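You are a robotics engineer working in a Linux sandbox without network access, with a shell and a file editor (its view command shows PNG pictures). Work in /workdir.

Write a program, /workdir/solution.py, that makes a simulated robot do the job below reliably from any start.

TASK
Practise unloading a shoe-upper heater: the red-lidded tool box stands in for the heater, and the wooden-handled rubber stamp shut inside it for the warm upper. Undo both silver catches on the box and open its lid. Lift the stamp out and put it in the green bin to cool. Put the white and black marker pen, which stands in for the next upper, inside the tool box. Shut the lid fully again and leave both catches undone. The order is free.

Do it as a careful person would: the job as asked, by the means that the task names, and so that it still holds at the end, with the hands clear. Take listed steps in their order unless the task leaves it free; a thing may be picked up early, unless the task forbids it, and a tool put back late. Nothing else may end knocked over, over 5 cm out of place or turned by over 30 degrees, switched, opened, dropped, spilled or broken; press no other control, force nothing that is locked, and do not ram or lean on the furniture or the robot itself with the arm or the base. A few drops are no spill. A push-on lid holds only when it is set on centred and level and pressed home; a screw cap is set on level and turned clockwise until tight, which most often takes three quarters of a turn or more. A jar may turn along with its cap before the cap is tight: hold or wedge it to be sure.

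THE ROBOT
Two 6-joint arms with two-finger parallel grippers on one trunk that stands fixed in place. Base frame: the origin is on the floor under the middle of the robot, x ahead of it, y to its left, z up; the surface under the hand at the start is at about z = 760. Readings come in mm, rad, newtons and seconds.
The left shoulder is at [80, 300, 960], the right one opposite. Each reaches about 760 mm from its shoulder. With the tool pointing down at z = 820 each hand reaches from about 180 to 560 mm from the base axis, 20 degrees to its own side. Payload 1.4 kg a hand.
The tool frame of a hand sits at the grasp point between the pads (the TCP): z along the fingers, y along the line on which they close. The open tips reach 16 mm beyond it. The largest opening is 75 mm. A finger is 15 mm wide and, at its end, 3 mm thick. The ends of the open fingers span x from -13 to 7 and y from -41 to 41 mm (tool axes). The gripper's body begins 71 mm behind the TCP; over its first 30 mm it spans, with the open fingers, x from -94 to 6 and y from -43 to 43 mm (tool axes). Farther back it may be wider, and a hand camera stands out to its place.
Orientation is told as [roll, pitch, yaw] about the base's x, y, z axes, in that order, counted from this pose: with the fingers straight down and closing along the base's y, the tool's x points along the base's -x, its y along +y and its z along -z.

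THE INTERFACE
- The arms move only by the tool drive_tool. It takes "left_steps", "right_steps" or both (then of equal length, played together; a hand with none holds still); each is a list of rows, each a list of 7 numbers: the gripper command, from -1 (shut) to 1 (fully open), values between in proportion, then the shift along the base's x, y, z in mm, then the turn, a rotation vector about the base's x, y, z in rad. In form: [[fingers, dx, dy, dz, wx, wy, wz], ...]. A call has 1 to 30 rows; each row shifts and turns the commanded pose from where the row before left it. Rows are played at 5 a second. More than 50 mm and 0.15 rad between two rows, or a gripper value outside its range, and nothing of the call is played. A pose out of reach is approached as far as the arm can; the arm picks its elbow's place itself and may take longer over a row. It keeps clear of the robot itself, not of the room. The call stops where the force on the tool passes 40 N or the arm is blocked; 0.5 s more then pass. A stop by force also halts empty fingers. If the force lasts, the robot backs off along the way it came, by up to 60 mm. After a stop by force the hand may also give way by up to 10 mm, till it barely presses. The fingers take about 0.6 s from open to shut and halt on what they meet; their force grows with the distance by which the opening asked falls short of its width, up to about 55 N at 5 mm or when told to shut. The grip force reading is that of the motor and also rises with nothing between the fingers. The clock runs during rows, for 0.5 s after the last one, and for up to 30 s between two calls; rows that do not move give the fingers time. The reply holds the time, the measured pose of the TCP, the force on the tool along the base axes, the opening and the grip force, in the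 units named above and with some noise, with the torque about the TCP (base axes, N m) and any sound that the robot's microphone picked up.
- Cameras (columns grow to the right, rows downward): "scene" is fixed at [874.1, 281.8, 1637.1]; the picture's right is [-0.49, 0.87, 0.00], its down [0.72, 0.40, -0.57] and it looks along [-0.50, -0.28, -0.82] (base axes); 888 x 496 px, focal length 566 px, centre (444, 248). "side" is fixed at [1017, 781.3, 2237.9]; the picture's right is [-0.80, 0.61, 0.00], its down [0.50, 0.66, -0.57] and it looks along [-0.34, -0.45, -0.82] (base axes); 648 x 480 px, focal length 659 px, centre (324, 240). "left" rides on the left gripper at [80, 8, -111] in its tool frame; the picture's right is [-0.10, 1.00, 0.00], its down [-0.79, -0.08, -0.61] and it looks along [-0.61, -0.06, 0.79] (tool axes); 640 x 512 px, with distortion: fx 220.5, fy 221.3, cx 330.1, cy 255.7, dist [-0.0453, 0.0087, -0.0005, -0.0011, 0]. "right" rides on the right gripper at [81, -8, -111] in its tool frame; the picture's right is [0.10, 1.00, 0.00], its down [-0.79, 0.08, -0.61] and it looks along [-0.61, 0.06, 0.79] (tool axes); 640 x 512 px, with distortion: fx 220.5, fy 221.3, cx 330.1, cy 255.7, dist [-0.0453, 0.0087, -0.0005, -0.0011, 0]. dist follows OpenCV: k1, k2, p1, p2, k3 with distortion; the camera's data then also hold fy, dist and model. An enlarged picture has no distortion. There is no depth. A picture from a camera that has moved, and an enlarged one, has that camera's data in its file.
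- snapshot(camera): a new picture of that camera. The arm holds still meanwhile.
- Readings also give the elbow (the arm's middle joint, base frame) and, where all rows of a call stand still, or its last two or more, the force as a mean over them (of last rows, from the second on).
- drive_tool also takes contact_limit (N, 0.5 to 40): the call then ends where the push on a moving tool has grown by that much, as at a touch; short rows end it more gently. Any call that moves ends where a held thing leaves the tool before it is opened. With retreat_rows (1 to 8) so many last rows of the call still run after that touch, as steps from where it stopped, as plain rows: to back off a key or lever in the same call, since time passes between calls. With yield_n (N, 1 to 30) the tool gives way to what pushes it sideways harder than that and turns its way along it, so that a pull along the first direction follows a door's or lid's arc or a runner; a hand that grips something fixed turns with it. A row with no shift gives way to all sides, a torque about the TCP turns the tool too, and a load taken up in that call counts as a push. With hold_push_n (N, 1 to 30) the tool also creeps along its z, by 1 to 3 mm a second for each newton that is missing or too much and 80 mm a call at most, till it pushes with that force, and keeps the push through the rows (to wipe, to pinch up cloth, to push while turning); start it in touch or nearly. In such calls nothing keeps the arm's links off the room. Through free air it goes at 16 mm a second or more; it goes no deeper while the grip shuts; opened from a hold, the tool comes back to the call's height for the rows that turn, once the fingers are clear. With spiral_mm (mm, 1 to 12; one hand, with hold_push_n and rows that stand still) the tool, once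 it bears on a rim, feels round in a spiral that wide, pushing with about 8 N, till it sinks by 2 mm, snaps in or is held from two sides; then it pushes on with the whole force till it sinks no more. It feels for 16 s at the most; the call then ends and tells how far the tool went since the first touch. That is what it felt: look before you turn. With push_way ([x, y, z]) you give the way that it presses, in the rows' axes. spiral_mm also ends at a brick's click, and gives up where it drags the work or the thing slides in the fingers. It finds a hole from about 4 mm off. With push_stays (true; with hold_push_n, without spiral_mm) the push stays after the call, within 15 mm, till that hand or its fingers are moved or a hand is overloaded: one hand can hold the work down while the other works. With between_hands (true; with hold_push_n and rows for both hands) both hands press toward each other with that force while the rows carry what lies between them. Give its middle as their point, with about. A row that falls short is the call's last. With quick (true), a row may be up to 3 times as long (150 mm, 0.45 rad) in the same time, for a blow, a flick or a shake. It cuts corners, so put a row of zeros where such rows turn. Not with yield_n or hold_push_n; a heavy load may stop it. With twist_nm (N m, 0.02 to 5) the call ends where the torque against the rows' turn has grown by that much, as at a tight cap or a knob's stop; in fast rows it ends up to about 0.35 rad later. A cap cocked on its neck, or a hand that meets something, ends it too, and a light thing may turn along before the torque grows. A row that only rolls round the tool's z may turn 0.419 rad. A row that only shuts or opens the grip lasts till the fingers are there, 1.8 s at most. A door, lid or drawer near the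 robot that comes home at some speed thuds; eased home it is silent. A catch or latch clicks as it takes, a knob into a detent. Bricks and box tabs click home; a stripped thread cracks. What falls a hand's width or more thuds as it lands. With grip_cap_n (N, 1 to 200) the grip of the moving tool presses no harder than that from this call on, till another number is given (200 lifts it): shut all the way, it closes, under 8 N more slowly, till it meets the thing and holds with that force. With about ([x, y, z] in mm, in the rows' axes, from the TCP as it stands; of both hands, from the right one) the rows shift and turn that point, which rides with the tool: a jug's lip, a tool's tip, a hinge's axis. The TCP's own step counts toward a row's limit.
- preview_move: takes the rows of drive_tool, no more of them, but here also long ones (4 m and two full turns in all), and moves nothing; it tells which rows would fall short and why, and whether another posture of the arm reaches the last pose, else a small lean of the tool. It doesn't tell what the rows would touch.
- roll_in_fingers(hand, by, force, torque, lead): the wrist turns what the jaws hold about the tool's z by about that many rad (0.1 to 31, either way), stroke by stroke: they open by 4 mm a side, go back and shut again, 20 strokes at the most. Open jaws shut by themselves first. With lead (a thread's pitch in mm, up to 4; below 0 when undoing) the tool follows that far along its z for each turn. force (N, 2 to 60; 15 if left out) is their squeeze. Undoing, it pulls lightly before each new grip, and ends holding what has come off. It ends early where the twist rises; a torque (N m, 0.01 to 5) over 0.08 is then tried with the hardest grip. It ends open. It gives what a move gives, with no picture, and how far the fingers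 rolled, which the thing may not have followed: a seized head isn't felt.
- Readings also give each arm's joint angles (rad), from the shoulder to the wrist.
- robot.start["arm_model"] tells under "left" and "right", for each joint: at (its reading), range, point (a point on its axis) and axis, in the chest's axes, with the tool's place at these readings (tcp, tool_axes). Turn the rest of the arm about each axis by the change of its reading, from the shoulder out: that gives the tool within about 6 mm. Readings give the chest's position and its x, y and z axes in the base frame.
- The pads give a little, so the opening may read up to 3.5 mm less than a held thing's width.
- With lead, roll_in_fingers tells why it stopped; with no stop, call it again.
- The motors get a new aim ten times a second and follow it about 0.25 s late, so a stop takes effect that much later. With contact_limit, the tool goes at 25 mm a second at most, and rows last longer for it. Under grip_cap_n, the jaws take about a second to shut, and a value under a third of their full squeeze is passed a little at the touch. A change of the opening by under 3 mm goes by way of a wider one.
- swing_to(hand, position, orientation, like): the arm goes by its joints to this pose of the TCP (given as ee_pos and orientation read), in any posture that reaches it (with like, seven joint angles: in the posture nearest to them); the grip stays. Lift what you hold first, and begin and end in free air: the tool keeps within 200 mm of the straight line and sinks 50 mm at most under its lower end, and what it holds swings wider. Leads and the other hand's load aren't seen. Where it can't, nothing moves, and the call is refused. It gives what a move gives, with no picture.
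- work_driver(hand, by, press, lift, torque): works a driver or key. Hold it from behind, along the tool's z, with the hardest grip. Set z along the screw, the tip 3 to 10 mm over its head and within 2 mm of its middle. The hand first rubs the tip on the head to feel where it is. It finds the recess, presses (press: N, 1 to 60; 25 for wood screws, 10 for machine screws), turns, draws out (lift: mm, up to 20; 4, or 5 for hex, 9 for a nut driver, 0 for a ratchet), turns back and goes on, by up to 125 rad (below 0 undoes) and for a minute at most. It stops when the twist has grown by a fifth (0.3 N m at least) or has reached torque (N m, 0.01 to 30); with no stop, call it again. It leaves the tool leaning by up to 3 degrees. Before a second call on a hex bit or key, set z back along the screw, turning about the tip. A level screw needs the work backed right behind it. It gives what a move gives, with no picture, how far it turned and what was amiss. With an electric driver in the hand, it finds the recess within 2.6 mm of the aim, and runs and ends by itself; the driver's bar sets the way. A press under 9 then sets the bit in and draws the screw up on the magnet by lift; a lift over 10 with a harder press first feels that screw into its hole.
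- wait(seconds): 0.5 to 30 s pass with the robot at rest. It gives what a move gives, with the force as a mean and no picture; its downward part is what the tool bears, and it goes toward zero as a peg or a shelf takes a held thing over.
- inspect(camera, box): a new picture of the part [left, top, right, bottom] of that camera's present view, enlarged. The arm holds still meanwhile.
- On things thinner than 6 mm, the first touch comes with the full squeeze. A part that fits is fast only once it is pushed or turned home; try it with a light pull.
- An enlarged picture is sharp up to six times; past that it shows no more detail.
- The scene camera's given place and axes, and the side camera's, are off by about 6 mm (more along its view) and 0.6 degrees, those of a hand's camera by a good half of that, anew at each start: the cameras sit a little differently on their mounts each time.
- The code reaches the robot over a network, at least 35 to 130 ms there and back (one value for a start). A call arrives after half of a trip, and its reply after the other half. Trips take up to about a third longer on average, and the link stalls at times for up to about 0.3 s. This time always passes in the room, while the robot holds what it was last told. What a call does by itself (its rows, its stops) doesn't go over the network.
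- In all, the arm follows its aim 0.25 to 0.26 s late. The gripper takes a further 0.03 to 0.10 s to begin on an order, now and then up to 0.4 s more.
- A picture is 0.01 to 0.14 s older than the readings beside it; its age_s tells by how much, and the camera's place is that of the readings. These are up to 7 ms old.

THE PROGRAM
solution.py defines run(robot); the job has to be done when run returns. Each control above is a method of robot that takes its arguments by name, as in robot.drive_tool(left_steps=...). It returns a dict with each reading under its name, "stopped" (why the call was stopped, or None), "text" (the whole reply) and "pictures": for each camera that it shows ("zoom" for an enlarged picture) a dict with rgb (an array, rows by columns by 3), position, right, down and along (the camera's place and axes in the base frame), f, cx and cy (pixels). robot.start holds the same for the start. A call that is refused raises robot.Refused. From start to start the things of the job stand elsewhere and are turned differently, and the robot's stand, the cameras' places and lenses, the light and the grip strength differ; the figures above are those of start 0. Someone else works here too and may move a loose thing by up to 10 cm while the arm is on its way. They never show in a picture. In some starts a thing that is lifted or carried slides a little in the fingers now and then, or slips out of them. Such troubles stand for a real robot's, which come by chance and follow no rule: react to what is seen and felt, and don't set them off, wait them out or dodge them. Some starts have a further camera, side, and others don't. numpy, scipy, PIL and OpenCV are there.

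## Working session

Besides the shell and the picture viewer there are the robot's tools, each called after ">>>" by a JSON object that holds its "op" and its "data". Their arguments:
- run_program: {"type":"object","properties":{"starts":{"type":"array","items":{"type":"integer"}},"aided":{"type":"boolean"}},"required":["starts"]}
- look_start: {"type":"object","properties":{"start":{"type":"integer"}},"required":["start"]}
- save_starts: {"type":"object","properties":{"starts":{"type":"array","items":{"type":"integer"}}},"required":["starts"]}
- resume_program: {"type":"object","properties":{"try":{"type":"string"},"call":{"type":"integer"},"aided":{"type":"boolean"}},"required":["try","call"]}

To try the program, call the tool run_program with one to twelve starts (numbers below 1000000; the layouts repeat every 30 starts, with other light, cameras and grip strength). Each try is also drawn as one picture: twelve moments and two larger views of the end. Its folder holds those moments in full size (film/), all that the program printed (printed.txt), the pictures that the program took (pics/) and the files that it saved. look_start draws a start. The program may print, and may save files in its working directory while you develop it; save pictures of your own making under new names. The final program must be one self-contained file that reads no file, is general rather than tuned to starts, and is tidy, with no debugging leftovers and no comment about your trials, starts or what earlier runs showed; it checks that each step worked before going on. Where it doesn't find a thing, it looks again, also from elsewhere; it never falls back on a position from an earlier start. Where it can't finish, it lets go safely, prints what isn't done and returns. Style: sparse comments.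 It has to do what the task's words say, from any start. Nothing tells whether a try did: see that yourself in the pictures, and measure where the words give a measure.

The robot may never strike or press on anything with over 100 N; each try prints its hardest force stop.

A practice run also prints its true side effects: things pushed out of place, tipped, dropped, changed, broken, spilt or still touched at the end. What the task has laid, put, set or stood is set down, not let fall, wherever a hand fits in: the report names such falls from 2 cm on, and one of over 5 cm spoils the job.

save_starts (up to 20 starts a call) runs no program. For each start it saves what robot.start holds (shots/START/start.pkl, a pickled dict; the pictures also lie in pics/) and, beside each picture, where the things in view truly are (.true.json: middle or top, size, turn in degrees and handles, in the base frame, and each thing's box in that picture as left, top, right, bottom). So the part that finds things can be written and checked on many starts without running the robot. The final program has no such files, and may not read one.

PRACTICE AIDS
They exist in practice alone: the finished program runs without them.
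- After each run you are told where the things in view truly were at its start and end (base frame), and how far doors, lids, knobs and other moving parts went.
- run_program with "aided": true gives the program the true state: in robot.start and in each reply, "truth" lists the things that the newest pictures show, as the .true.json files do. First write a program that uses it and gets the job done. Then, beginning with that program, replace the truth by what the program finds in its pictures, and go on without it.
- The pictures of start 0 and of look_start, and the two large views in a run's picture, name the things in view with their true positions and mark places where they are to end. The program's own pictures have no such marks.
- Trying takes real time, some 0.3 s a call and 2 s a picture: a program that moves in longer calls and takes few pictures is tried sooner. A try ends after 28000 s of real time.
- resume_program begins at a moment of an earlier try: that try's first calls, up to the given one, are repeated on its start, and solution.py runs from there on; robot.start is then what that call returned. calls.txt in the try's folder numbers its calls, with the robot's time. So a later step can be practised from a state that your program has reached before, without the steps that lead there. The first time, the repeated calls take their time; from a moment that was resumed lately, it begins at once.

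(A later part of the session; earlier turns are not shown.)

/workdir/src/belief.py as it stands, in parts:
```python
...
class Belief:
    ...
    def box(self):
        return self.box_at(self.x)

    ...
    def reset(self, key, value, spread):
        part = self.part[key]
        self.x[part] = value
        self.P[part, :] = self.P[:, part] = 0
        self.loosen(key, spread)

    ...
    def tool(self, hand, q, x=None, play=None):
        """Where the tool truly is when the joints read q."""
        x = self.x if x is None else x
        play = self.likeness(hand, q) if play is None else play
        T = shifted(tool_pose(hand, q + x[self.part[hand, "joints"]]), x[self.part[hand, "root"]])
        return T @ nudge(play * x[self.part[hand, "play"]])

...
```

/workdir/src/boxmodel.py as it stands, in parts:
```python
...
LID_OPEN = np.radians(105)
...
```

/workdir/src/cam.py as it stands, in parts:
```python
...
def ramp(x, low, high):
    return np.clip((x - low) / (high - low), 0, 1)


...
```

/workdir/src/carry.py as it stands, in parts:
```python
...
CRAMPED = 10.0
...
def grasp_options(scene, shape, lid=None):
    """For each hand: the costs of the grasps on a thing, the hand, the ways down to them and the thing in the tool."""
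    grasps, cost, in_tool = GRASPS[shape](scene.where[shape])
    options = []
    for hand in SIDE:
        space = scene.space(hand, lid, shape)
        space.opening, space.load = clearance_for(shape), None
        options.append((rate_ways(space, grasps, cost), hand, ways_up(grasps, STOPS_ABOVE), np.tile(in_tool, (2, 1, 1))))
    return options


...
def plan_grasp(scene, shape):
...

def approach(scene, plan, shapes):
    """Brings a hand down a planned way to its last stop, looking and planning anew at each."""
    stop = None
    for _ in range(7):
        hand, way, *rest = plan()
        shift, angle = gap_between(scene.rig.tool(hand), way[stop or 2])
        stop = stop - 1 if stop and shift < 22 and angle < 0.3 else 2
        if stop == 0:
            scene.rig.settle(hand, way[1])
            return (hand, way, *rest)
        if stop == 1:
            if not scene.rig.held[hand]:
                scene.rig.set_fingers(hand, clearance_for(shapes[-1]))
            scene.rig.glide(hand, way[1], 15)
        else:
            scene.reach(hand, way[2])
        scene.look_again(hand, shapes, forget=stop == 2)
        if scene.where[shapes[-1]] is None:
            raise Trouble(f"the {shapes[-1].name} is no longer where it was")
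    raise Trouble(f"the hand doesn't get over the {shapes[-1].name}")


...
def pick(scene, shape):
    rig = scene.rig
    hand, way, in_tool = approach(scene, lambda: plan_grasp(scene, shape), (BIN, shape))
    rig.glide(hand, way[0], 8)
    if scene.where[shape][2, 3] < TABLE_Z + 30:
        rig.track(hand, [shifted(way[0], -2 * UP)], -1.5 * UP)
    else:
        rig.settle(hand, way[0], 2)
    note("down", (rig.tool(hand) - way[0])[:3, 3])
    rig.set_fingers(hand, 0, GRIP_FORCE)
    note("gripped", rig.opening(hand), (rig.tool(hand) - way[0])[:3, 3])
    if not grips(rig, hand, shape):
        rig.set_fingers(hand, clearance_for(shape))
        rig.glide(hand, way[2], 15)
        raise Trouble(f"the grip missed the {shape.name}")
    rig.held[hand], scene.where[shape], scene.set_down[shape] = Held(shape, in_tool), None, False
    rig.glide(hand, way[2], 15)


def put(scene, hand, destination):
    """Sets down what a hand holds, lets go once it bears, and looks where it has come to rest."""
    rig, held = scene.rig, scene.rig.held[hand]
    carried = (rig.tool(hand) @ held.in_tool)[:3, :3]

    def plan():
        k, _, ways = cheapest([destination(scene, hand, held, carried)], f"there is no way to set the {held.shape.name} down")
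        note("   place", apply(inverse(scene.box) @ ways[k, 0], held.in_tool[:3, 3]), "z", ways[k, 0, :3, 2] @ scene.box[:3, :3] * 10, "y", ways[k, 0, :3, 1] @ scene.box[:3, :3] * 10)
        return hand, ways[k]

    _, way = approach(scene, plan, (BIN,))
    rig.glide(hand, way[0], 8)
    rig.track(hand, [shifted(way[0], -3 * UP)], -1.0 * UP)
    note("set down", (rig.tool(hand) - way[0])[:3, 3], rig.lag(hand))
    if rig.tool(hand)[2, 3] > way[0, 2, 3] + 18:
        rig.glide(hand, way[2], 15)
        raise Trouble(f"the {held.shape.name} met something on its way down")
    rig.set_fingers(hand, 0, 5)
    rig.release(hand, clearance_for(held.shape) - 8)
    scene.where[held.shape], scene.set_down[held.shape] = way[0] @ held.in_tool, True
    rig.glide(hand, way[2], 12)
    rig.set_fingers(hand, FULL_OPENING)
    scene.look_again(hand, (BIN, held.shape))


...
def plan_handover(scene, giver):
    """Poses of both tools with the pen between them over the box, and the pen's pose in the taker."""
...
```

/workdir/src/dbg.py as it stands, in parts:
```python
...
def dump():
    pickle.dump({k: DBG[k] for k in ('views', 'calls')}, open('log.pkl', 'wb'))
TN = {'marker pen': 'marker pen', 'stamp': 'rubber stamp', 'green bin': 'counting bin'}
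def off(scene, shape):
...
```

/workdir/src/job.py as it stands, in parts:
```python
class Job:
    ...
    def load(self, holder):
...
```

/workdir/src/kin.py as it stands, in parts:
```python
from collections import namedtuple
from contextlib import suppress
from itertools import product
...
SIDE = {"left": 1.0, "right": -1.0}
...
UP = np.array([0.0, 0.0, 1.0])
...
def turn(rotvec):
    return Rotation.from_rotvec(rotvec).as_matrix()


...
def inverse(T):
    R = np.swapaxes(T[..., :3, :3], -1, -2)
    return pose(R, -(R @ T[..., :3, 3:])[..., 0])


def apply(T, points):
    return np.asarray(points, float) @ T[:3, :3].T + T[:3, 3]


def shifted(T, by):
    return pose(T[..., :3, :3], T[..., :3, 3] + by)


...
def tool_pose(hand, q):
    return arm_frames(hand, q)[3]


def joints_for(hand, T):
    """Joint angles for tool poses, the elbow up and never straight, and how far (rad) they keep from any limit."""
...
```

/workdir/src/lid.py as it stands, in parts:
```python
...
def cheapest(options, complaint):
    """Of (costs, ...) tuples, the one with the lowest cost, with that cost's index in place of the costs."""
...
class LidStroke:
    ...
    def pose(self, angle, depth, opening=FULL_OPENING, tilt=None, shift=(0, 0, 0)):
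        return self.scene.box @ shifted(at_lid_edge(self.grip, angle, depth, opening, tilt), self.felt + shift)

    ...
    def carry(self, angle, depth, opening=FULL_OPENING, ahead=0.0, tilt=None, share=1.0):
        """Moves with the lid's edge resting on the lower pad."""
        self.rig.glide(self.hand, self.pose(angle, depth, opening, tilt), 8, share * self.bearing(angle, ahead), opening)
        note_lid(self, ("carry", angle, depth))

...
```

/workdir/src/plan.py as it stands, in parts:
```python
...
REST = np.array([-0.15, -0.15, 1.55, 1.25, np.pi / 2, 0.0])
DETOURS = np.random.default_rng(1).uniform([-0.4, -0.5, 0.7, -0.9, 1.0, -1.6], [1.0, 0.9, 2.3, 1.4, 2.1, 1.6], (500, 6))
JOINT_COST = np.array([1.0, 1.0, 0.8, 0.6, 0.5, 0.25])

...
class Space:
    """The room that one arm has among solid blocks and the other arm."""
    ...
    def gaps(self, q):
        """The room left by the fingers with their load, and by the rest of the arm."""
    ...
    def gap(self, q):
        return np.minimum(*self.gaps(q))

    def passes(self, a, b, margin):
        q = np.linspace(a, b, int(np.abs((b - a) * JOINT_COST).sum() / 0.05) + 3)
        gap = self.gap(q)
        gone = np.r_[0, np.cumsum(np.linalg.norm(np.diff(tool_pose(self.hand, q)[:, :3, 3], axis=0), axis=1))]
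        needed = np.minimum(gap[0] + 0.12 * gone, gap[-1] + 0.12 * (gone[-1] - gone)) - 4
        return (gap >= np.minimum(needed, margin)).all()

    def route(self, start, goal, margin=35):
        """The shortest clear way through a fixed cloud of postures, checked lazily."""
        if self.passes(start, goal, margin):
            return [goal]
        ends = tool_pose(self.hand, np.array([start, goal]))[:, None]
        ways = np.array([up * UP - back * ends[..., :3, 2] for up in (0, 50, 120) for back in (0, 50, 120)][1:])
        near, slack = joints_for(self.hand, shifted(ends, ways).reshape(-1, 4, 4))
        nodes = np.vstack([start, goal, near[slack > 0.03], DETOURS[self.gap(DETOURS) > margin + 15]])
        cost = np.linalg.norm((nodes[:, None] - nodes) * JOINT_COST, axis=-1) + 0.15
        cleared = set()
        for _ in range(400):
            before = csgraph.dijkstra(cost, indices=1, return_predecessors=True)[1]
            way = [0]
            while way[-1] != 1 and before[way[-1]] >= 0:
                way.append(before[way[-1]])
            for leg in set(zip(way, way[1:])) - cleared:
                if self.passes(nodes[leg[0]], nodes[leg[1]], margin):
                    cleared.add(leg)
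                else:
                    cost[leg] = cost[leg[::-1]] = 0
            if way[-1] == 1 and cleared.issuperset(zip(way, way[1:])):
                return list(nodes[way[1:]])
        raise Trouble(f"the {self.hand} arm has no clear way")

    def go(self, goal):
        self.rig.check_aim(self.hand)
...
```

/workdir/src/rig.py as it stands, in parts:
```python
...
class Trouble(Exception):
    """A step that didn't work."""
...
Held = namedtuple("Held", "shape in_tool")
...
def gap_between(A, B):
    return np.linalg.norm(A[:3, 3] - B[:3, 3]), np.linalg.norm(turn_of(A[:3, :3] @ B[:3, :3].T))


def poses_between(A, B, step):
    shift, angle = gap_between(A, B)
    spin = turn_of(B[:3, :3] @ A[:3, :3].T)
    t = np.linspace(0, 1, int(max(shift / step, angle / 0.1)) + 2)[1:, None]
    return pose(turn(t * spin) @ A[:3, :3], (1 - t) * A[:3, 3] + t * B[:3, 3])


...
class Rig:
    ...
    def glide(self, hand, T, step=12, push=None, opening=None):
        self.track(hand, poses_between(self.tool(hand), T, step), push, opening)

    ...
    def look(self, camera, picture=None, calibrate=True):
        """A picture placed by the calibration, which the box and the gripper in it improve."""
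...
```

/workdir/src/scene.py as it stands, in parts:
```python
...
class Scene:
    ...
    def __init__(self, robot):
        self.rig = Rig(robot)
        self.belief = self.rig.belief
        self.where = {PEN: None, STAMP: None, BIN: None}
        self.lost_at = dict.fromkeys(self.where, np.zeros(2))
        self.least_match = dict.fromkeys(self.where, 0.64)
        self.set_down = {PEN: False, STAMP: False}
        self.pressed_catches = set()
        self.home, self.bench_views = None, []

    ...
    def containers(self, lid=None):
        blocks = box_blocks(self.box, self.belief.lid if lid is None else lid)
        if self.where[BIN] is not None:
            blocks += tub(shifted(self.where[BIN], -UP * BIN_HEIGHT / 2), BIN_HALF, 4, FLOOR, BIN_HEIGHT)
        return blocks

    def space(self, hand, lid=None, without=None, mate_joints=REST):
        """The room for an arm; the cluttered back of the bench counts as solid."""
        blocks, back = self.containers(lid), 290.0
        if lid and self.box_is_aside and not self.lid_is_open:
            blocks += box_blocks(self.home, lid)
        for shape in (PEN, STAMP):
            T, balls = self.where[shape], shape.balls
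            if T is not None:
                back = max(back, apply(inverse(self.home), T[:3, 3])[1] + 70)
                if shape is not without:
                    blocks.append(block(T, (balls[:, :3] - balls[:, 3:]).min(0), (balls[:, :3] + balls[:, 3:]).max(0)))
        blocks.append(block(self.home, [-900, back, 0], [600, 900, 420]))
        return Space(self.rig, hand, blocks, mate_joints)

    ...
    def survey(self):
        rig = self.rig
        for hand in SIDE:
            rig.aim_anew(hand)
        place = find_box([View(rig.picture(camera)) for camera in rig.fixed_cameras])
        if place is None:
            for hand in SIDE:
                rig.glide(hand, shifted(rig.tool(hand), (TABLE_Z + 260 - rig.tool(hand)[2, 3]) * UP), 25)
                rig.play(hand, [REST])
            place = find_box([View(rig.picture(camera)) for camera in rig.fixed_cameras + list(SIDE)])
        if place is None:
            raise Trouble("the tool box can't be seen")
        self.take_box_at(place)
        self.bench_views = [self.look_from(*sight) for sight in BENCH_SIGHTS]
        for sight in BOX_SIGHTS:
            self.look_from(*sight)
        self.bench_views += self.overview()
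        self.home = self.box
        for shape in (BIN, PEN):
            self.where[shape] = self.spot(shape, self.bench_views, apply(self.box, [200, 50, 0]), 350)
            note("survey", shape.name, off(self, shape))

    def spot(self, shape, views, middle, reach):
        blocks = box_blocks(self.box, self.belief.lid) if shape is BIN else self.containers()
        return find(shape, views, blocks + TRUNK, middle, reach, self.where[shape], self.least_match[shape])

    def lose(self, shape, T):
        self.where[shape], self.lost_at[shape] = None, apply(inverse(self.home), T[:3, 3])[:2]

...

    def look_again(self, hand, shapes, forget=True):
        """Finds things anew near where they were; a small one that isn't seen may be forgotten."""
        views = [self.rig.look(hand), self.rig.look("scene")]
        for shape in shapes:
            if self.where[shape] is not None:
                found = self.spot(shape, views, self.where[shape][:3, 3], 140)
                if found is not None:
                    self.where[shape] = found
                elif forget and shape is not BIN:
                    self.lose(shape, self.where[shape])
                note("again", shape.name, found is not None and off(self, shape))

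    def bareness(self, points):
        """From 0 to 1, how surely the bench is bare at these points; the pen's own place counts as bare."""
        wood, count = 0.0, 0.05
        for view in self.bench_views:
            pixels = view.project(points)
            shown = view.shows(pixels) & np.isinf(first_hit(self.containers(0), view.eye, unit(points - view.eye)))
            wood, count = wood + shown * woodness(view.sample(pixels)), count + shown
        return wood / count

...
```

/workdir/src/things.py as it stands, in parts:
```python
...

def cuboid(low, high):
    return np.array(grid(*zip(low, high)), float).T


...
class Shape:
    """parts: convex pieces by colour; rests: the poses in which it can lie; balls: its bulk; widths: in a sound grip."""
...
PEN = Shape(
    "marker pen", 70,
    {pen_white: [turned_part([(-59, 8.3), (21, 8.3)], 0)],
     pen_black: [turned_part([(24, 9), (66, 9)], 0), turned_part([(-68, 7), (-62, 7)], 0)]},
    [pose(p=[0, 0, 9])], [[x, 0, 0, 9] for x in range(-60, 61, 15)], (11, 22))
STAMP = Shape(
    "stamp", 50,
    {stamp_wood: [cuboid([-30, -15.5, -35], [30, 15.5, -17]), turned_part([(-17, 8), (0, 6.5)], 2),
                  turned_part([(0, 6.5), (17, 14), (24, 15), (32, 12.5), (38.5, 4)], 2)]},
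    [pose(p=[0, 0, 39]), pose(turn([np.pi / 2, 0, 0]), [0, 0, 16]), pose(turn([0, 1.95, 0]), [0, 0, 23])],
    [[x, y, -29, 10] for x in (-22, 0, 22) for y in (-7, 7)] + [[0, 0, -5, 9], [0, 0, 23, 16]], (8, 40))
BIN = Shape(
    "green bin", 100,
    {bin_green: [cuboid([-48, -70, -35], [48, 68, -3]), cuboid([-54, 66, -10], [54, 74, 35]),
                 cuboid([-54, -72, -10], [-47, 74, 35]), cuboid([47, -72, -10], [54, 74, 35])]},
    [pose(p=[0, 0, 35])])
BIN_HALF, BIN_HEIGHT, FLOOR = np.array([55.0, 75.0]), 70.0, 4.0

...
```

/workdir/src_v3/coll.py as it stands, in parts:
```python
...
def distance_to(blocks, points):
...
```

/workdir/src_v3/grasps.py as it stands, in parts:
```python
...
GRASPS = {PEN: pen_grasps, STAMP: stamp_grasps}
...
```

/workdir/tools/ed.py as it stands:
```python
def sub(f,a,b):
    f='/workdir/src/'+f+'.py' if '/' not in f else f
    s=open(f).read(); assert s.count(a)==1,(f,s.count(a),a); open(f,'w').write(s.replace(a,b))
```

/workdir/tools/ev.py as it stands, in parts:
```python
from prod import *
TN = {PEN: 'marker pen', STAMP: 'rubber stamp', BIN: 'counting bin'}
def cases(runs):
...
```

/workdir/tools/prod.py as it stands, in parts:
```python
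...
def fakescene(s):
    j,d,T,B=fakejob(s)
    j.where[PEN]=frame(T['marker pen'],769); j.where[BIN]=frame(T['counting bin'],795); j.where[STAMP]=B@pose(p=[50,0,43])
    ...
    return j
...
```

View /workdir/v/a.png

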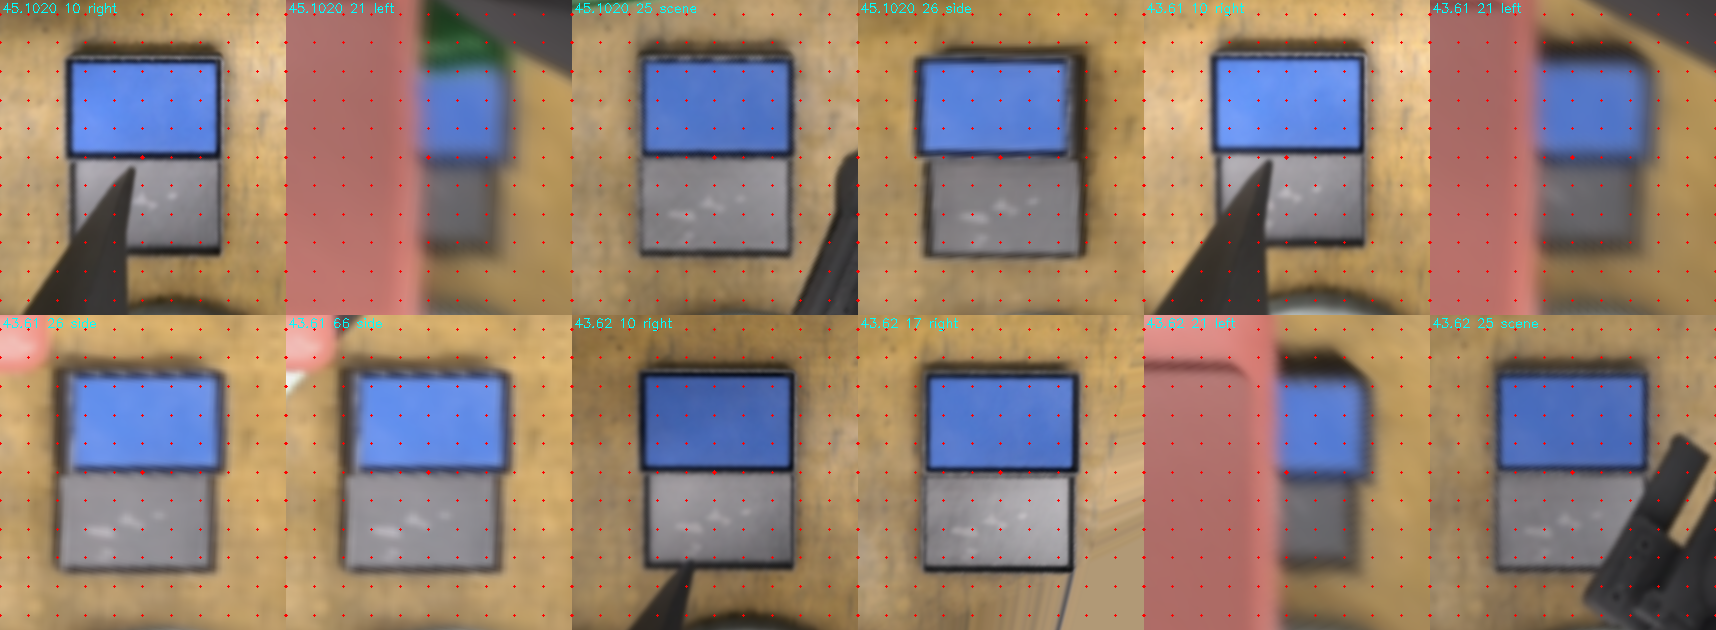

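```bash
cd /workdir/tools; cat > t14.py <<'E'
from prod import *
import time
# pen moved anywhere within 100 mm with the lid open: grasp, route there, route on
rng=np.random.default_rng(int(sys.argv[1]))
def setq(j,h,q): j.rig.now[h+'_joint angles']=np.insert(q,2,0)
for n in range(int(sys.argv[2])):
    s=int(rng.integers(30)); j=fakescene(s); B=j.box
    a,r,dy=rng.uniform(0,7),rng.uniform(60,100),rng.uniform(-.4,.4)
    P=j.where[PEN].copy(); P=shifted(P@pose(turn([0,0,dy])),r*np.array([np.cos(a),np.sin(a),0]))
    if n==0: s=0; j=fakescene(0); B=j.box; P=B@pose(turn([0,0,.35]),[140,190,9])
    if 'PAD' in globals(): j.where[PAD]=B@pose(p=[400,205,8])
    if distance_to(j.containers(0),apply(P,PEN.balls[:,:3])).min()<14: continue
    j.where[PEN]=P; t=time.time(); msg=''
    c1=min(o[0].min() for o in grasp_options(j,PEN,LID_OPEN))
    lid=LID_OPEN*(c1<CRAMPED); j.belief.reset('lid',lid,[.002])
    try:
        h,way,it=plan_grasp(j,PEN); q=joints_for(h,way[2])[0]; msg+=h
        msg+=f' in {len(j.space(h).route(REST,q))}'
        setq(j,h,q); j.rig.held[h]=Held(PEN,it); j.where[PEN]=None; j.rig.now[h+'_opening']=17
        msg+=f' gap {np.round(j.space(h).gaps(joints_for(h,poses_between(way[1],way[2],15))[0])[0])}'
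        if lid and h=='right': g=plan_handover(j,h)[0][0]
        else:
            k,_,ways=cheapest([(in_box if lid else on_bench)(j,h,j.rig.held[h],P[:3,:3])],'no place'); g=ways[k,2]
            msg+=f' at {apply(inverse(B)@ways[k,0],it[:3,3])[:2].round()}'
        msg+=f' out {len(j.space(h).route(q,joints_for(h,g)[0]))}'
    except Trouble as e: msg+=f' FAIL {e}'
    print(s,apply(inverse(B),P[:3,3])[:2].round(),f'{c1:.1f}',msg,f'{time.time()-t:.0f}s',flush=True)
E
(OMP_NUM_THREADS=1 timeout 550 python3 t14.py 1 40 > /tmp/a1 2>&1 &  OMP_NUM_THREADS=1 timeout 550 python3 t14.py 2 40 > /tmp/a2 2>&1; wait); cat /tmp/a1 /tmp/a2
```

```text
0 [140. 190.] 8.2 right in 1 gap [40. 43. 34. 24. 16.  8.] out 4 4s
7 [269. 159.] 1.1 right in 1 gap [43. 46. 40. 36. 34.] out 3 2s
12 [295. 130.] 1.6 right in 2 gap [17. 17. 21. 30.] out 2 4s
8 [262. 257.] 2.5 right in 1 gap [-2. -2. -2. -2.] out 3 2s
21 [179. 195.] 4.4 right in 2 gap [21. 21. 21. 20. 22. 27.] out 3 3s
4 [380.  71.] 4.8 right in 1 gap [44. 55. 58. 62. 68.] out 2 1s
23 [210. 182.] 5.4 right in 1 gap [22. 25. 28. 31. 34.] out 3 4s
27 [106. 248.] inf  FAIL the marker pen can't be grasped where it lies 1s
17 [358. 133.] 1.0 right in 1 gap [46. 61. 76. 84.] out 2 2s
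16 [319. 263.] 1.8 right in 1 gap [2. 2. 2. 2.] out 2 2s
24 [225. 254.] 1.7 right in 1 gap [-4.  1.  5.  9. 14.] out 2 2s
6 [354. 132.] 1.0 right in 1 gap [26. 26. 29. 36.] out 2 1s
7 [183. 231.] 2.6 right in 1 gap [28. 29. 31. 33. 35. 37.] out 2 2s
21 [335. 221.] 1.6 right in 2 gap [46. 51. 53. 54.] out 2 2s
4 [345.  68.] 4.8 right in 1 gap [44. 48. 50. 55. 61.] out 2 1s
13 [166. 284.] 2.8 right in 2 gap [-16. -15. -14. -14. -13. -12.] out 2 2s
24 [252. 117.] 1.4 right in 1 gap [25. 27. 30. 34. 39.] out 3 2s
22 [244. 144.] 1.3 right in 2 gap [31. 33. 36. 31. 30.] out 3 4s
23 [316. 221.] 1.1 right in 1 gap [16. 21. 25. 29. 33.] out 2 2s
11 [222. 219.] 2.1 right in 1 gap [42. 48. 51. 55. 59. 62.] out 2 2s
8 [296. 175.] 1.5 right in 1 gap [46. 52. 53. 54.] out 3 2s
26 [304. 109.] 1.1 right in 1 gap [47. 57. 57. 52.] out 2 1s
17 [365. 181.] 1.1 right in 1 gap [46. 56. 56. 56.] out 2 2s
4 [223. 113.] 7.0 right in 1 gap [-0.  5. 13. 21. 29. 38.] out 2 1s
26 [287. 112.] 1.1 right in 1 gap [33. 33. 33. 27.] out 2 1s
23 [211. 195.] 4.9 right in 1 gap [29. 31. 35. 40. 46. 49.] out 3 3s
0 [140. 190.] 8.2 right in 1 gap [40. 43. 34. 24. 16.  8.] out 4 4s
7 [294. 188.] 1.1 right in 1 gap [46. 47. 47. 47.] out 3 2s
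1 [ 70. 142.] inf right in 1 gap [17. 15. 16. 19.] at [315. 135.] out 1 8s
28 [282. 273.] 1.2 right in 1 gap [-35. -31. -27. -23. -19.] out 2 2s
17 [212. 231.] 3.2 right in 1 gap [17. 21. 26. 30. 34.] out 3 2s
15 [153. 232.] 9.4 right in 1 gap [24. 27. 30. 32. 35. 38.] out 3 4s
21 [189. 177.] 2.8 right in 3 gap [40. 44. 35. 27. 19. 13.] out 4 3s
3 [314. 245.] 1.3 right in 1 gap [13. 18. 22. 26. 30.] out 3 2s
13 [273. 167.] 1.5 right in 3 gap [29. 28. 21.  9.] out 3 4s
2 [244. 123.] 1.8 right in 1 gap [28. 30. 33. 35. 35.] out 2 3s
24 [299. 169.] 1.0 right in 1 gap [46. 50. 51. 53.] out 2 2s
15 [262. 253.] 3.7 right in 1 gap [10.  9.  9.  9.  8.] out 3 2s
1 [119. 233.] 5.6 right in 1 gap [25. 22. 18. 13. 11. 13.] out 3 3s
23 [291. 218.] 1.5 right in 1 gap [20. 24. 29. 33. 37.] out 3 2s
17 [211. 137.] 4.2 right in 1 gap [16. 17. 18. 19. 20. 21.] out 2 3s
4 [281. 194.] 15.1 right in 1 gap [40. 49. 57. 65. 65. 64. 65.] at [420.  30.] out 1 4s
18 [ 93. 258.] 7.7 right in 1 gap [-8. -5. -3. -0.  2.  4.] out 3 2s
15 [293. 218.] 3.4 right in 1 gap [20. 19. 17. 17.] out 3 2s
16 [311. 259.] 2.1 right in 1 gap [9. 9. 9. 9.] out 2 2s
0 [125. 153.] 13.9 right in 1 gap [13. 13. 13. 13.] at [285. 210.] out 1 7s
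10 [148. 134.] 8.5 right in 2 gap [24. 28. 32. 23. 13.  4.] out 4 6s
4 [359.  73.] 5.6 right in 1 gap [28. 35. 44. 42. 43.] out 2 1s
13 [129. 218.] 6.2 right in 2 gap [22. 20. 22. 27. 33. 41.] FAIL the right arm has no clear way 4s
28 [202. 287.] 4.6 right in 2 gap [-51. -47. -43. -39. -35.] out 3 2s
2 [235. 226.] 2.4 right in 3 gap [39. 44. 47. 49. 51.] out 2 2s
13 [189. 255.] 4.0 right in 1 gap [13. 13. 13. 13. 13. 13.] out 2 3s
24 [164. 200.] 5.5 right in 1 gap [33. 40. 45. 46. 44. 44.] out 3 3s
18 [198. 141.] 5.0 right in 1 gap [13. 14. 16. 16. 17. 20.] out 3 3s
26 [382.  13.] 1.0 right in 1 gap [28. 28. 31. 38.] out 2 1s
24 [151. 208.] 5.2 right in 1 gap [33. 39. 41. 42. 43. 45.] out 3 2s
24 [181. 251.] 2.1 right in 1 gap [20. 23. 26. 29. 32. 36.] out 3 2s
```

```bash
cd /workdir/tools; cat > e1.py <<'E'
from ed import *
sub('plan','''        ends = tool_pose(self.hand, np.array([start, goal]))[:, None]
        ways = np.array([up * UP - back * ends[..., :3, 2] for up in (0, 50, 120) for back in (0, 50, 120)][1:])
        near, slack = joints_for(self.hand, shifted(ends, ways).reshape(-1, 4, 4))
        nodes = np.vstack([start, goal, near[slack > 0.03], DETOURS[self.gap(DETOURS) > margin + 15]])
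''','''        nodes = [start, goal, DETOURS[self.gap(DETOURS) > margin + 15]]
        for end in (start, goal):
            near, slack = joints_for(self.hand, shifted(tool_pose(self.hand, end), SIDESTEPS))
            nodes.append(near[(slack > 0.03) & (self.gap(near) > min(self.gap(end) + 5, margin))])
        nodes = np.vstack(nodes)
''')
sub('plan','''                return list(nodes[way[1:]])
''','''                return list(nodes[way[1:]])
        if margin > 20:
            return self.route(start, goal, margin / 2.5)
''')
sub('plan','''JOINT_COST = np''','''SIDESTEPS = np.vstack([step * np.delete(np.indices((3, 3, 3)).reshape(3, -1).T - 1, 13, 0) for step in (45, 100)])
JOINT_COST = np''')
sub('things','''def cuboid(''','''def pad_blue(rgb, cell, on_bench):
    return ramp((rgb[..., 2] - rgb[..., 0]) / (rgb[..., 2] + 12), 0.2, 0.35)


def pad_grey(rgb, cell, on_bench):
    return ramp(np.ptp(rgb, axis=-1) / (rgb.max(-1) + 12), 0.22, 0.12) * on_bench


def cuboid(''')
sub('things','''BIN_HALF, BIN_HEIGHT''','''INK_PAD = Shape(
    "ink pad", 90,
    {pad_blue: [cuboid([-50, -67, 2], [50, -4, 4])], pad_grey: [cuboid([-53, 2, -7], [53, 70, -3])]},
    [pose(p=[0, 0, 8])], [[x, y, 0, 8] for x in (-47, 47) for y in (-64, 64)])
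BIN_HALF, BIN_HEIGHT''')
sub('scene','self.where = {PEN: None, STAMP: None, BIN: None}','self.where = dict.fromkeys((PEN, STAMP, BIN, INK_PAD))')
sub('scene','''        for shape in (PEN, STAMP):
            T, balls''','''        for shape in (PEN, STAMP, INK_PAD):
            T, balls''')
sub('scene','''        for shape in (BIN, PEN):
''','''        for shape in (BIN, INK_PAD, PEN):
''')
sub('scene','''        """Finds things anew near where they were; a small one that isn't seen may be forgotten."""
        views = [self.rig.look(hand), self.rig.look("scene")]
        for shape in shapes:
            if self.where[shape] is not None:
                found = self.spot(shape, views, self.where[shape][:3, 3], 140)
                if found is not None:
                    self.where[shape] = found
                elif forget and shape is not BIN:
                    self.lose(shape, self.where[shape])
''','''        """Finds a thing anew, and those that stand near the hand; one to be carried may be forgotten if unseen."""
        views = [self.rig.look(hand), self.rig.look("scene")]
        for shape in dict.fromkeys((BIN, INK_PAD, sought)):
            last = self.where[shape]
            if last is not None and (shape is sought or gap_between(last, self.rig.tool(hand))[0] < 280):
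                found = self.spot(shape, views, last[:3, 3], 140)
                if found is not None:
                    self.where[shape] = found
                elif forget and shape in GRASPS:
                    self.lose(shape, last)
''')
sub('scene','def look_again(self, hand, shapes, forget=True)','def look_again(self, hand, sought, forget=True)')
sub('scene','''at these points; the pen's own place counts as bare."""''','''at these points."""''')
sub('scene','''        self.pressed_catches = set()
''','''        self.pressed_catches, self.missed_grasps = set(), []
''')
sub('carry','def approach(scene, plan, shapes):','def approach(scene, plan, shape):')
import re
p='/workdir/src/carry.py'; s=open(p).read()
s=s.replace('shapes[-1]','shape').replace('look_again(hand, shapes,','look_again(hand, shape,').replace('plan_grasp(scene, shape), (BIN, shape))','plan_grasp(scene, shape), shape)').replace('approach(scene, plan, (BIN,))','approach(scene, plan, BIN)').replace('look_again(hand, (BIN, held.shape))','look_again(hand, held.shape)')
open(p,'w').write(s)
sub('carry','''    options = []
    for hand in SIDE:
        space = scene.space(hand, lid, shape)''','''    for missed in scene.missed_grasps:
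        cost = cost + 3 * np.exp(-((grasps - missed)[:, :3, 3] ** 2).sum(1) / 18 ** 2)
    options = []
    for hand in SIDE:
        space = scene.space(hand, lid, shape)''')
sub('carry','''        rig.glide(hand, way[2], 15)
        raise Trouble(f"the grip missed''','''        rig.glide(hand, way[2], 15)
        scene.missed_grasps.append(way[0])
        raise Trouble(f"the grip missed''')
sub('dbg',"'green bin': 'counting bin'}","'green bin': 'counting bin', 'ink pad': 'ink pad'}")
E
python3 e1.py; grep -n "look_again\|approach(" ../src/*.py; sed -i "s/'PAD' in globals(): j.where\[PAD\]/1: j.where[INK_PAD]/" t14.py; sed -i "s/BIN: 'counting bin'}/BIN: 'counting bin', INK_PAD: 'ink pad'}/" ev.py
(OMP_NUM_THREADS=1 timeout 550 python3 t14.py 2 130 > /tmp/a1 2>&1 &  OMP_NUM_THREADS=1 timeout 550 python3 ev2.py 43 INK_PAD 140 > /tmp/a2 2>&1; wait); grep -c . /tmp/a1; grep "FAIL\| at \|rror" /tmp/a1; cat /tmp/a2
```

```text
../src/carry.py:87:def approach(scene, plan, shape):
../src/carry.py:103:        scene.look_again(hand, shape, forget=stop == 2)
../src/carry.py:115:    hand, way, in_tool = approach(scene, lambda: plan_grasp(scene, shape), shape)
../src/carry.py:143:    _, way = approach(scene, plan, BIN)
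../src/carry.py:155:    scene.look_again(hand, held.shape)
../src/scene.py:150:    def look_again(self, hand, sought, forget=True):
91
1 [ 70. 142.] inf right in 1 gap [17. 15. 16. 19.] at [285. 180.] out 2 8s
1 [119. 233.] 5.6 right in 1 gap [25. 22. 18. 13. 11. 13.] FAIL the right arm has no clear way 5s
4 [281. 194.] 15.1 right in 1 gap [24. 34. 43. 52. 62. 64. 65.] at [420.  30.] out 1 4s
0 [125. 153.] 13.9 right in 1 gap [13. 13. 13. 13.] at [285. 210.] out 1 7s
10 [148. 134.] 8.5 right in 2 gap [24. 28. 32. 23. 13.  4.] FAIL the right arm has no clear way 8s
24 [164. 200.] 5.5 right in 1 gap [33. 40. 45. 46. 44. 44.] FAIL the right arm has no clear way 6s
15 [120. 184.] inf right in 1 gap [36. 36. 36. 40.] at [270. 225.] out 2 8s
4 [284. 191.] inf  FAIL the marker pen can't be grasped where it lies 1s
1 [ 98. 213.] 16.5 right in 2 gap [44. 46. 45. 47. 48.] at [285. 180.] out 2 8s
10 [148. 279.] 1.8 right in 1 gap [-9. -6. -4. -2.  1.  3.] FAIL the right arm has no clear way 4s
28 [291. 250.] 1.3 right in 1 gap [-25. -25. -25. -25.] FAIL the right arm has no clear way 4s
28 [132. 203.] inf right in 1 gap [26. 25. 23. 21. 21. 22.] at [420.  60.] out 1 9s
28 [121. 281.] 9.5 right in 1 gap [-23. -16.  -9.  -2.   5.  12.  14.] FAIL the right arm has no clear way 6s
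27 [ 89. 211.] inf  FAIL the marker pen can't be grasped where it lies 1s
22 [164. 158.] 5.9 right in 2 gap [37. 43. 33. 24. 14.  6.] FAIL the right arm has no clear way 9s
27 [ 61. 182.] inf  FAIL the marker pen can't be grasped where it lies 1s
27 [151. 247.] inf  FAIL the marker pen can't be grasped where it lies 1s
19 [109. 202.] 17.8 right in 2 gap [35. 35. 38. 42.] at [420.  45.] out 2 8s
no candidate 43.54 120 [0.2, 0.0]; no candidate 43.54 125 [0.0, 0.0]; no candidate 43.61 31 [0.0, 0.0]; no candidate 43.61 156 [0.0, 0.6]; no candidate 43.62 31 [0.0, 0.3]; no candidate 43.62 36 [0.0, 0.5]; no candidate 43.63 157 [1.0, 1.0]; no candidate 43.68 115 [0.0, 0.3]; no candidate 43.68 120 [0.0, 0.1]; no candidate 43.68 147 [1.0, 0.3]; no candidate 43.68 157 [0.0, 0.3]; no candidate 43.68 201 [0.0, 0.1]; 
true [0.66 0.82 0.82 0.82 0.82 0.84 0.85 0.85 0.87 0.87 0.87 0.87] 71
false [0.93 0.81 0.68 0.61 0.5 ]
```

```bash
cd /workdir/tools; cat > t15.py <<'E'
from prod import *
import time
def setq(j,h,q): j.rig.now[h+'_joint angles']=np.insert(q,2,0)
rng=np.random.default_rng(int(sys.argv[1])); out=[]
for n in range(int(sys.argv[2])):
    s=int(rng.integers(30)); j=fakescene(s); B=j.box
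    a,r,dy=rng.uniform(0,7),rng.uniform(0,100),rng.uniform(-.4,.4)
    P=j.where[PEN].copy(); P=shifted(P@pose(turn([0,0,dy])),r*np.array([np.cos(a),np.sin(a),0]))
    j.where[INK_PAD]=B@pose(p=[400,205,8])
    if distance_to(j.containers(0),apply(P,PEN.balls[:,:3])).min()<14 or apply(inverse(B),P[:3,3])[0]>230: continue
    j.where[PEN]=P
    c1=min(o[0].min() for o in grasp_options(j,PEN,LID_OPEN))
    if c1>CRAMPED: continue
    j.belief.reset('lid',LID_OPEN,[.002])
    h,way,it=plan_grasp(j,PEN); q=joints_for(h,way[2])[0]
    setq(j,h,q); j.rig.held[h]=Held(PEN,it); j.where[PEN]=None; j.rig.now[h+'_opening']=17
    out.append((s,P,h,q,it,joints_for(h,plan_handover(j,h)[0][0])[0]))
pickle.dump(out,open(f'/tmp/routes{sys.argv[1]}.pkl','wb'))
E
(OMP_NUM_THREADS=1 timeout 550 python3 t15.py 1 150 &  OMP_NUM_THREADS=1 timeout 550 python3 t15.py 2 150; wait)
cat > t16.py <<'E'
from prod import *
import time
def setq(j,h,q): j.rig.now[h+'_joint angles']=np.insert(q,2,0)
N=[0]; p0=Space.passes; M=[0]
def ps(s,a,b,m): N[0]+=1; M[0]=m; return p0(s,a,b,m)
Space.passes=ps; R=[]
for s,P,h,q,it,g in sum((pickle.load(open(f,'rb')) for f in sorted(glob.glob('/tmp/routes*.pkl'))),[]):
    j=fakescene(s); j.where[INK_PAD]=j.box@pose(p=[400,205,8]); j.belief.reset('lid',LID_OPEN,[.002]); j.where[PEN]=P
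    for k in (0,1):
        if k: setq(j,h,q); j.rig.held[h]=Held(PEN,it); j.where[PEN]=None; j.rig.now[h+'_opening']=17
        sp=j.space(h); N[0]=0; t=time.time(); a,b=(q,g) if k else (REST,q)
        try: w=np.array([a]+sp.route(a,b)); r=np.linalg.norm(np.diff(w,axis=0)*JOINT_COST,axis=1).sum()
        except Trouble: r=np.nan
        R.append((N[0],M[0],time.time()-t,r))
        if N[0]>250 or r!=r: print(s,k,N[0],M[0],f'{time.time()-t:.1f}',r,np.round(sp.gaps(a)),np.round(sp.gaps(b)))
R=np.array(R); print(len(R),np.isnan(R[:,3]).sum(),(R[:,1]<35).sum(),np.nanmean(R,0),np.nanmax(R,0))
E
python3 t16.py
```

```text
14 1 274 35 0.8 1.5282245531464205 [46. 23.] [58. 59.]
7 1 445 35 1.4 1.8651134802692355 [31. 66.] [69. 62.]
13 1 1147 14.0 3.7 nan [ 6. 23.] [51. 79.]
21 1 474 35 1.4 2.0446254071318277 [19. 22.] [58. 55.]
13 1 1034 14.0 3.6 nan [24. 47.] [51. 79.]
16 1 318 35 1.0 1.6831230820305927 [ 11. -14.] [59. 54.]
16 1 284 35 0.9 1.7504453500493855 [40. 29.] [71. 62.]
19 1 302 35 0.9 1.7840026888731337 [32. 80.] [72. 59.]
0 1 258 35 0.8 1.708386830179256 [ 9. 51.] [69. 55.]
12 1 543 35 1.6 2.207959156960661 [21. 24.] [53. 94.]
8 1 942 14.0 3.0 1.5941744293809834 [39. 15.] [75. 63.]
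13 1 1143 14.0 3.5 nan [20.  8.] [49. 78.]
12 1 497 35 1.5 1.911340450238665 [ 5. 25.] [51. 81.]
19 1 323 35 0.9 1.6453042104100046 [33. 29.] [58. 48.]
28 1 273 35 0.9 1.3219256258040462 [35. 36.] [ 93. 101.]
20 1 309 35 1.0 1.9240250975979396 [40. 28.] [36. 56.]
2 1 528 35 1.6 1.883619576380571 [ 6. 25.] [53. 94.]
22 1 419 35 1.2 1.7119373678614442 [ 5. 16.] [73. 64.]
8 1 560 35 1.7 2.2579665111161478 [ 5. 10.] [71. 60.]
14 1 494 35 1.5 2.08945439909891 [13. 18.] [58. 55.]
18 1 1026 14.0 3.1 1.7614522530132373 [12. -5.] [58. 59.]
13 1 1092 14.0 3.6 nan [ 4. 33.] [77. 63.]
1 1 742 14.0 2.4 1.6441567115255513 [ 5. 31.] [75. 67.]
20 1 257 35 0.7 1.4671537337995426 [-8. 12.] [59. 65.]
21 1 557 35 1.7 2.183750637991403 [48. 33.] [58. 59.]
1 1 370 35 1.1 1.8357734296729857 [30. 15.] [58. 55.]
18 1 264 35 0.8 1.544469236938667 [33. 18.] [58. 51.]
12 1 1037 14.0 3.4 nan [ 7. 60.] [51. 81.]
0 1 268 35 0.8 1.5895931056401396 [ 7. 45.] [75. 67.]
29 1 376 35 1.1 1.8325830264350862 [28. 18.] [59. 65.]
2 1 1015 14.0 3.1 nan [ 6. 69.] [53. 90.]
18 1 289 35 0.8 1.2883710137801567 [33. 63.] [59. 92.]
12 1 416 35 1.2 2.00439748789283 [12. 54.] [51. 86.]
17 1 275 35 0.8 1.4915134952467275 [25. 11.] [59. 54.]
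2 1 1087 14.0 3.1 nan [ 6. 28.] [69. 56.]
1 1 511 35 1.6 2.119925010086415 [13. 11.] [75. 67.]
18 1 350 35 1.0 1.7402876577088215 [14.  4.] [58. 52.]
2 1 1028 14.0 3.2 nan [ 4. 33.] [53. 90.]
0 1 322 35 1.0 1.778552141238862 [ 5. 24.] [69. 55.]
10 1 933 14.0 2.8 1.5204138118903254 [39. 14.] [75. 75.]
13 1 592 35 1.8 2.3194325164214566 [4. 8.] [53. 86.]
28 1 295 35 0.9 1.4153651717641225 [46. 50.] [48. 65.]
13 1 351 35 1.1 1.7750784804903967 [23.  9.] [71. 62.]
24 1 264 35 0.9 1.6415639795221666 [36. 76.] [69. 48.]
18 1 454 35 1.5 1.940713305709837 [16. 58.] [72. 59.]
24 1 290 35 0.8 1.4565359242368432 [46. 42.] [58. 55.]
15 1 304 35 0.9 1.6733611876660355 [ 16. -16.] [58. 48.]
7 1 824 14.0 2.7 1.5232368744177727 [ 4. 38.] [75. 67.]
20 1 312 35 0.9 1.6091908917600568 [17. 17.] [58. 55.]
19 1 354 35 1.0 1.5241217212236458 [25. 18.] [59. 65.]
1 1 486 35 1.5 1.9570371708445864 [41. 17.] [75. 63.]
15 1 496 35 1.6 1.61782219448733 [ 5. 39.] [69. 62.]
10 1 1019 14.0 3.0 nan [ 15. -12.] [58. 56.]
10 1 251 35 0.7 1.5601384535779779 [47. 32.] [58. 55.]
28 1 996 14.0 3.4 nan [46. 54.] [39. 71.]
22 1 1026 14.0 3.2 1.5280606247102706 [34. 15.] [59. 78.]
12 1 469 35 1.4 1.9197981845364083 [ 9. 14.] [71. 62.]
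13 1 428 35 1.3 1.8011772547652811 [30.  9.] [71. 62.]
28 1 1045 14.0 3.6 nan [18. 20.] [39. 71.]
16 1 535 35 1.7 2.0084032715488584 [18. 26.] [71. 62.]
1 1 333 35 1.1 1.9451183441968967 [38. 33.] [69. 55.]
19 1 439 35 1.3 1.5765545924422537 [44. 44.] [58. 52.]
22 1 1145 14.0 3.5 1.8844232218044676 [ 8. 16.] [58. 59.]
7 1 397 35 1.2 1.6096965535906178 [10. 76.] [69. 62.]
19 1 287 35 0.8 1.5612453064833338 [26. 40.] [58. 56.]
8 1 275 35 0.8 1.4104730560846943 [ 5. 17.] [58. 55.]
19 1 309 35 0.9 1.7064767947505621 [39. 15.] [72. 59.]
7 1 318 35 1.0 1.8691698661210365 [-13. -18.] [59. 65.]
2 1 1020 14.0 2.9 1.7313328131070864 [35. 10.] [69. 55.]
19 1 292 35 0.8 1.5865426160537262 [31. 23.] [59. 65.]
12 1 513 35 1.7 2.0114078649039633 [21. 26.] [69. 59.]
19 1 300 35 1.0 1.6102153462290492 [30. 21.] [58. 52.]
18 1 309 35 1.0 1.7465370758834495 [34. 30.] [58. 48.]
7 1 832 14.0 3.1 1.4044906755448323 [17. 85.] [69. 62.]
13 1 1113 14.0 3.7 nan [ 6. 76.] [79. 67.]
228 12 21 [213.68  33.07   0.66   1.31] [1147.     35.      3.67    2.32]
```

```bash
cd /workdir/tools; cat > e2.py <<'E'
from ed import *
sub('plan','''                    cost[leg] = cost[leg[::-1]] = 0
''','''                    cost[leg] = cost[leg[::-1]] = 0
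                    cost[max(leg)] += PEN_ * (cost[max(leg)] > 0)
                    cost[min(leg)] += PEN_ * (cost[min(leg)] > 0)
''')
E
python3 e2.py; sed -i 's/^Space.passes=ps; R=\[\]/Space.passes=ps; R=[]; import prod; prod.PEN_=float(sys.argv[1])/; s/N\[0\]>250 or/N[0]>400 or/' t16.py; (OMP_NUM_THREADS=1 python3 t16.py 0.05 > /tmp/a1 & OMP_NUM_THREADS=1 python3 t16.py 0.2 > /tmp/a2; wait); tail -n 12 /tmp/a1 /tmp/a2
```

```text
==> /tmp/a1 <==
10 1 414 35 1.3 2.1136824192482466 [ 15. -12.] [58. 56.]
22 1 599 35 1.9 2.0849448188454636 [34. 15.] [59. 78.]
12 1 636 35 2.0 1.9270539755431608 [ 9. 14.] [71. 62.]
28 1 1200 14.0 4.1 2.1020710374848153 [18. 20.] [39. 71.]
16 1 542 35 1.7 2.0084032715488584 [18. 26.] [71. 62.]
22 1 627 35 2.0 2.391386957916949 [ 8. 16.] [58. 59.]
8 1 634 35 2.0 2.1158459579238844 [ 5. 17.] [58. 55.]
7 1 404 35 1.3 2.348174699675529 [-13. -18.] [59. 65.]
2 1 591 35 1.7 2.1725981262439307 [35. 10.] [69. 55.]
19 1 414 35 1.2 1.847435151097348 [30. 21.] [58. 52.]
13 1 570 35 1.8 2.4051810268103617 [ 6. 76.] [79. 67.]
228 1 5 [181.69  34.54   0.58   1.43] [1378.     35.      4.43    2.43]

==> /tmp/a2 <==
22 1 598 35 2.0 2.3573068888293998 [34. 15.] [59. 78.]
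12 1 621 35 2.0 2.0194667982222887 [ 9. 14.] [71. 62.]
28 1 641 35 2.2 2.6057509934176926 [18. 20.] [39. 71.]
16 1 611 35 2.0 2.0084032715488584 [18. 26.] [71. 62.]
19 1 521 35 1.6 1.7577435981399372 [44. 44.] [58. 52.]
22 1 586 35 1.8 2.763005519420865 [ 8. 16.] [58. 59.]
8 1 640 35 2.1 2.2397108481586536 [ 5. 17.] [58. 55.]
2 1 573 35 1.7 2.239451945746095 [35. 10.] [69. 55.]
12 1 500 35 1.5 2.0114078649039633 [21. 26.] [69. 59.]
19 1 537 35 1.7 1.847435151097348 [30. 21.] [58. 52.]
13 1 577 35 1.8 2.403729748268615 [ 6. 76.] [79. 67.]
228 0 2 [184.96  34.82   0.6    1.5 ] [1358.     35.      4.51    2.76]
```

```bash
cd /workdir/tools; cat > e3.py <<'E'
from ed import *
sub('plan','''        nodes = [start, goal, DETOURS[self.gap(DETOURS) > margin + 15]]
        for end in (start, goal):
            near, slack = joints_for(self.hand, shifted(tool_pose(self.hand, end), SIDESTEPS))
            nodes.append(near[(slack > 0.03) & (self.gap(near) > min(self.gap(end) + 5, margin))])
        nodes = np.vstack(nodes)
''','''        nodes = np.vstack([start, goal, *self.ways_out(start, margin), *self.ways_out(goal, margin),
                           DETOURS[self.gap(DETOURS) > margin + 15]])
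''')
sub('plan','''    def route(self''','''    def ways_out(self, q, margin):
        """The roomiest postures that a short shift of the tool leads to."""
        near, slack = joints_for(self.hand, shifted(tool_pose(self.hand, q), SIDESTEPS))
        clear = (near[k] for k in np.argsort(-self.gap(near)) if slack[k] > 0.03 and self.passes(q, near[k], margin))
        return list(islice(clear, 8))

    def route(self''')
E
python3 e3.py; head -20 ../src/kin.py; sed -i 's/^from contextlib import suppress/from contextlib import suppress\nfrom itertools import islice/' ../src/kin.py;  (OMP_NUM_THREADS=1 python3 t16.py 0.0 > /tmp/a1 & OMP_NUM_THREADS=1 python3 t16.py 0.03 > /tmp/a2; wait); tail -n 12 /tmp/a1 /tmp/a2
```

```text
from collections import namedtuple
from contextlib import suppress
from itertools import product

import cv2
import numpy as np
from scipy import ndimage
from scipy.sparse import csgraph
from scipy.spatial.transform import Rotation

SIDE = {"left": 1.0, "right": -1.0}
UPPER_ARM, FOREARM, FOREARM_BEND, WRIST_LINK = 264.0, 252.2, 0.2402, 74.0
WRIST_IN_TOOL = np.array([-44.0, 0.0, -166.3])
JOINT_LOW = np.array([-2.583, -1.536, 0.035, -1.536, 0.035, -2.059])
JOINT_HIGH = np.array([3.019, 2.059, 3.054, 1.536, 3.107, 2.059])
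LEAST_BEND = 0.37
UP = np.array([0.0, 0.0, 1.0])


def unit(v):
==> /tmp/a1 <==
1 1 446 35 1.4 1.9570371708445864 [41. 17.] [75. 63.]
15 1 879 14.0 2.9 1.699692308243577 [ 5. 39.] [69. 62.]
10 1 480 35 1.4 1.8655458287002529 [ 15. -12.] [58. 56.]
22 1 1106 14.0 3.3 nan [34. 15.] [59. 78.]
12 1 579 35 1.7 1.9263807832456075 [ 9. 14.] [71. 62.]
28 1 978 14.0 3.0 1.779865263398393 [18. 20.] [39. 71.]
19 1 488 35 1.4 1.7757158355630915 [44. 44.] [58. 52.]
22 1 972 14.0 3.0 1.7262271049233855 [ 8. 16.] [58. 59.]
2 1 907 14.0 2.7 1.7367417457188563 [35. 10.] [69. 55.]
12 1 457 35 1.4 2.0114078649039633 [21. 26.] [69. 59.]
13 1 537 35 1.7 2.174208257451316 [ 6. 76.] [79. 67.]
228 7 19 [190.05  33.25   0.58   1.35] [1160.     35.      3.69    2.18]

==> /tmp/a2 <==
12 1 629 35 1.8 1.9270539755431608 [ 9. 14.] [71. 62.]
28 1 1119 14.0 3.4 2.1020710374848153 [18. 20.] [39. 71.]
16 1 535 35 1.6 2.0084032715488584 [18. 26.] [71. 62.]
19 1 540 35 1.6 1.7757158355630915 [44. 44.] [58. 52.]
22 1 1145 14.0 3.3 1.948647446576012 [ 8. 16.] [58. 59.]
8 1 509 35 1.5 1.969982515316003 [ 5. 17.] [58. 55.]
7 1 401 35 1.3 2.348174699675529 [-13. -18.] [59. 65.]
2 1 623 35 1.8 2.336823008917488 [35. 10.] [69. 55.]
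12 1 422 35 1.3 2.0114078649039633 [21. 26.] [69. 59.]
18 1 430 35 1.3 2.0766915038591796 [34. 30.] [58. 48.]
13 1 531 35 1.6 2.174208257451316 [ 6. 76.] [79. 67.]
228 2 6 [183.66  34.45   0.55   1.43] [1367.     35.      4.32    2.45]
```

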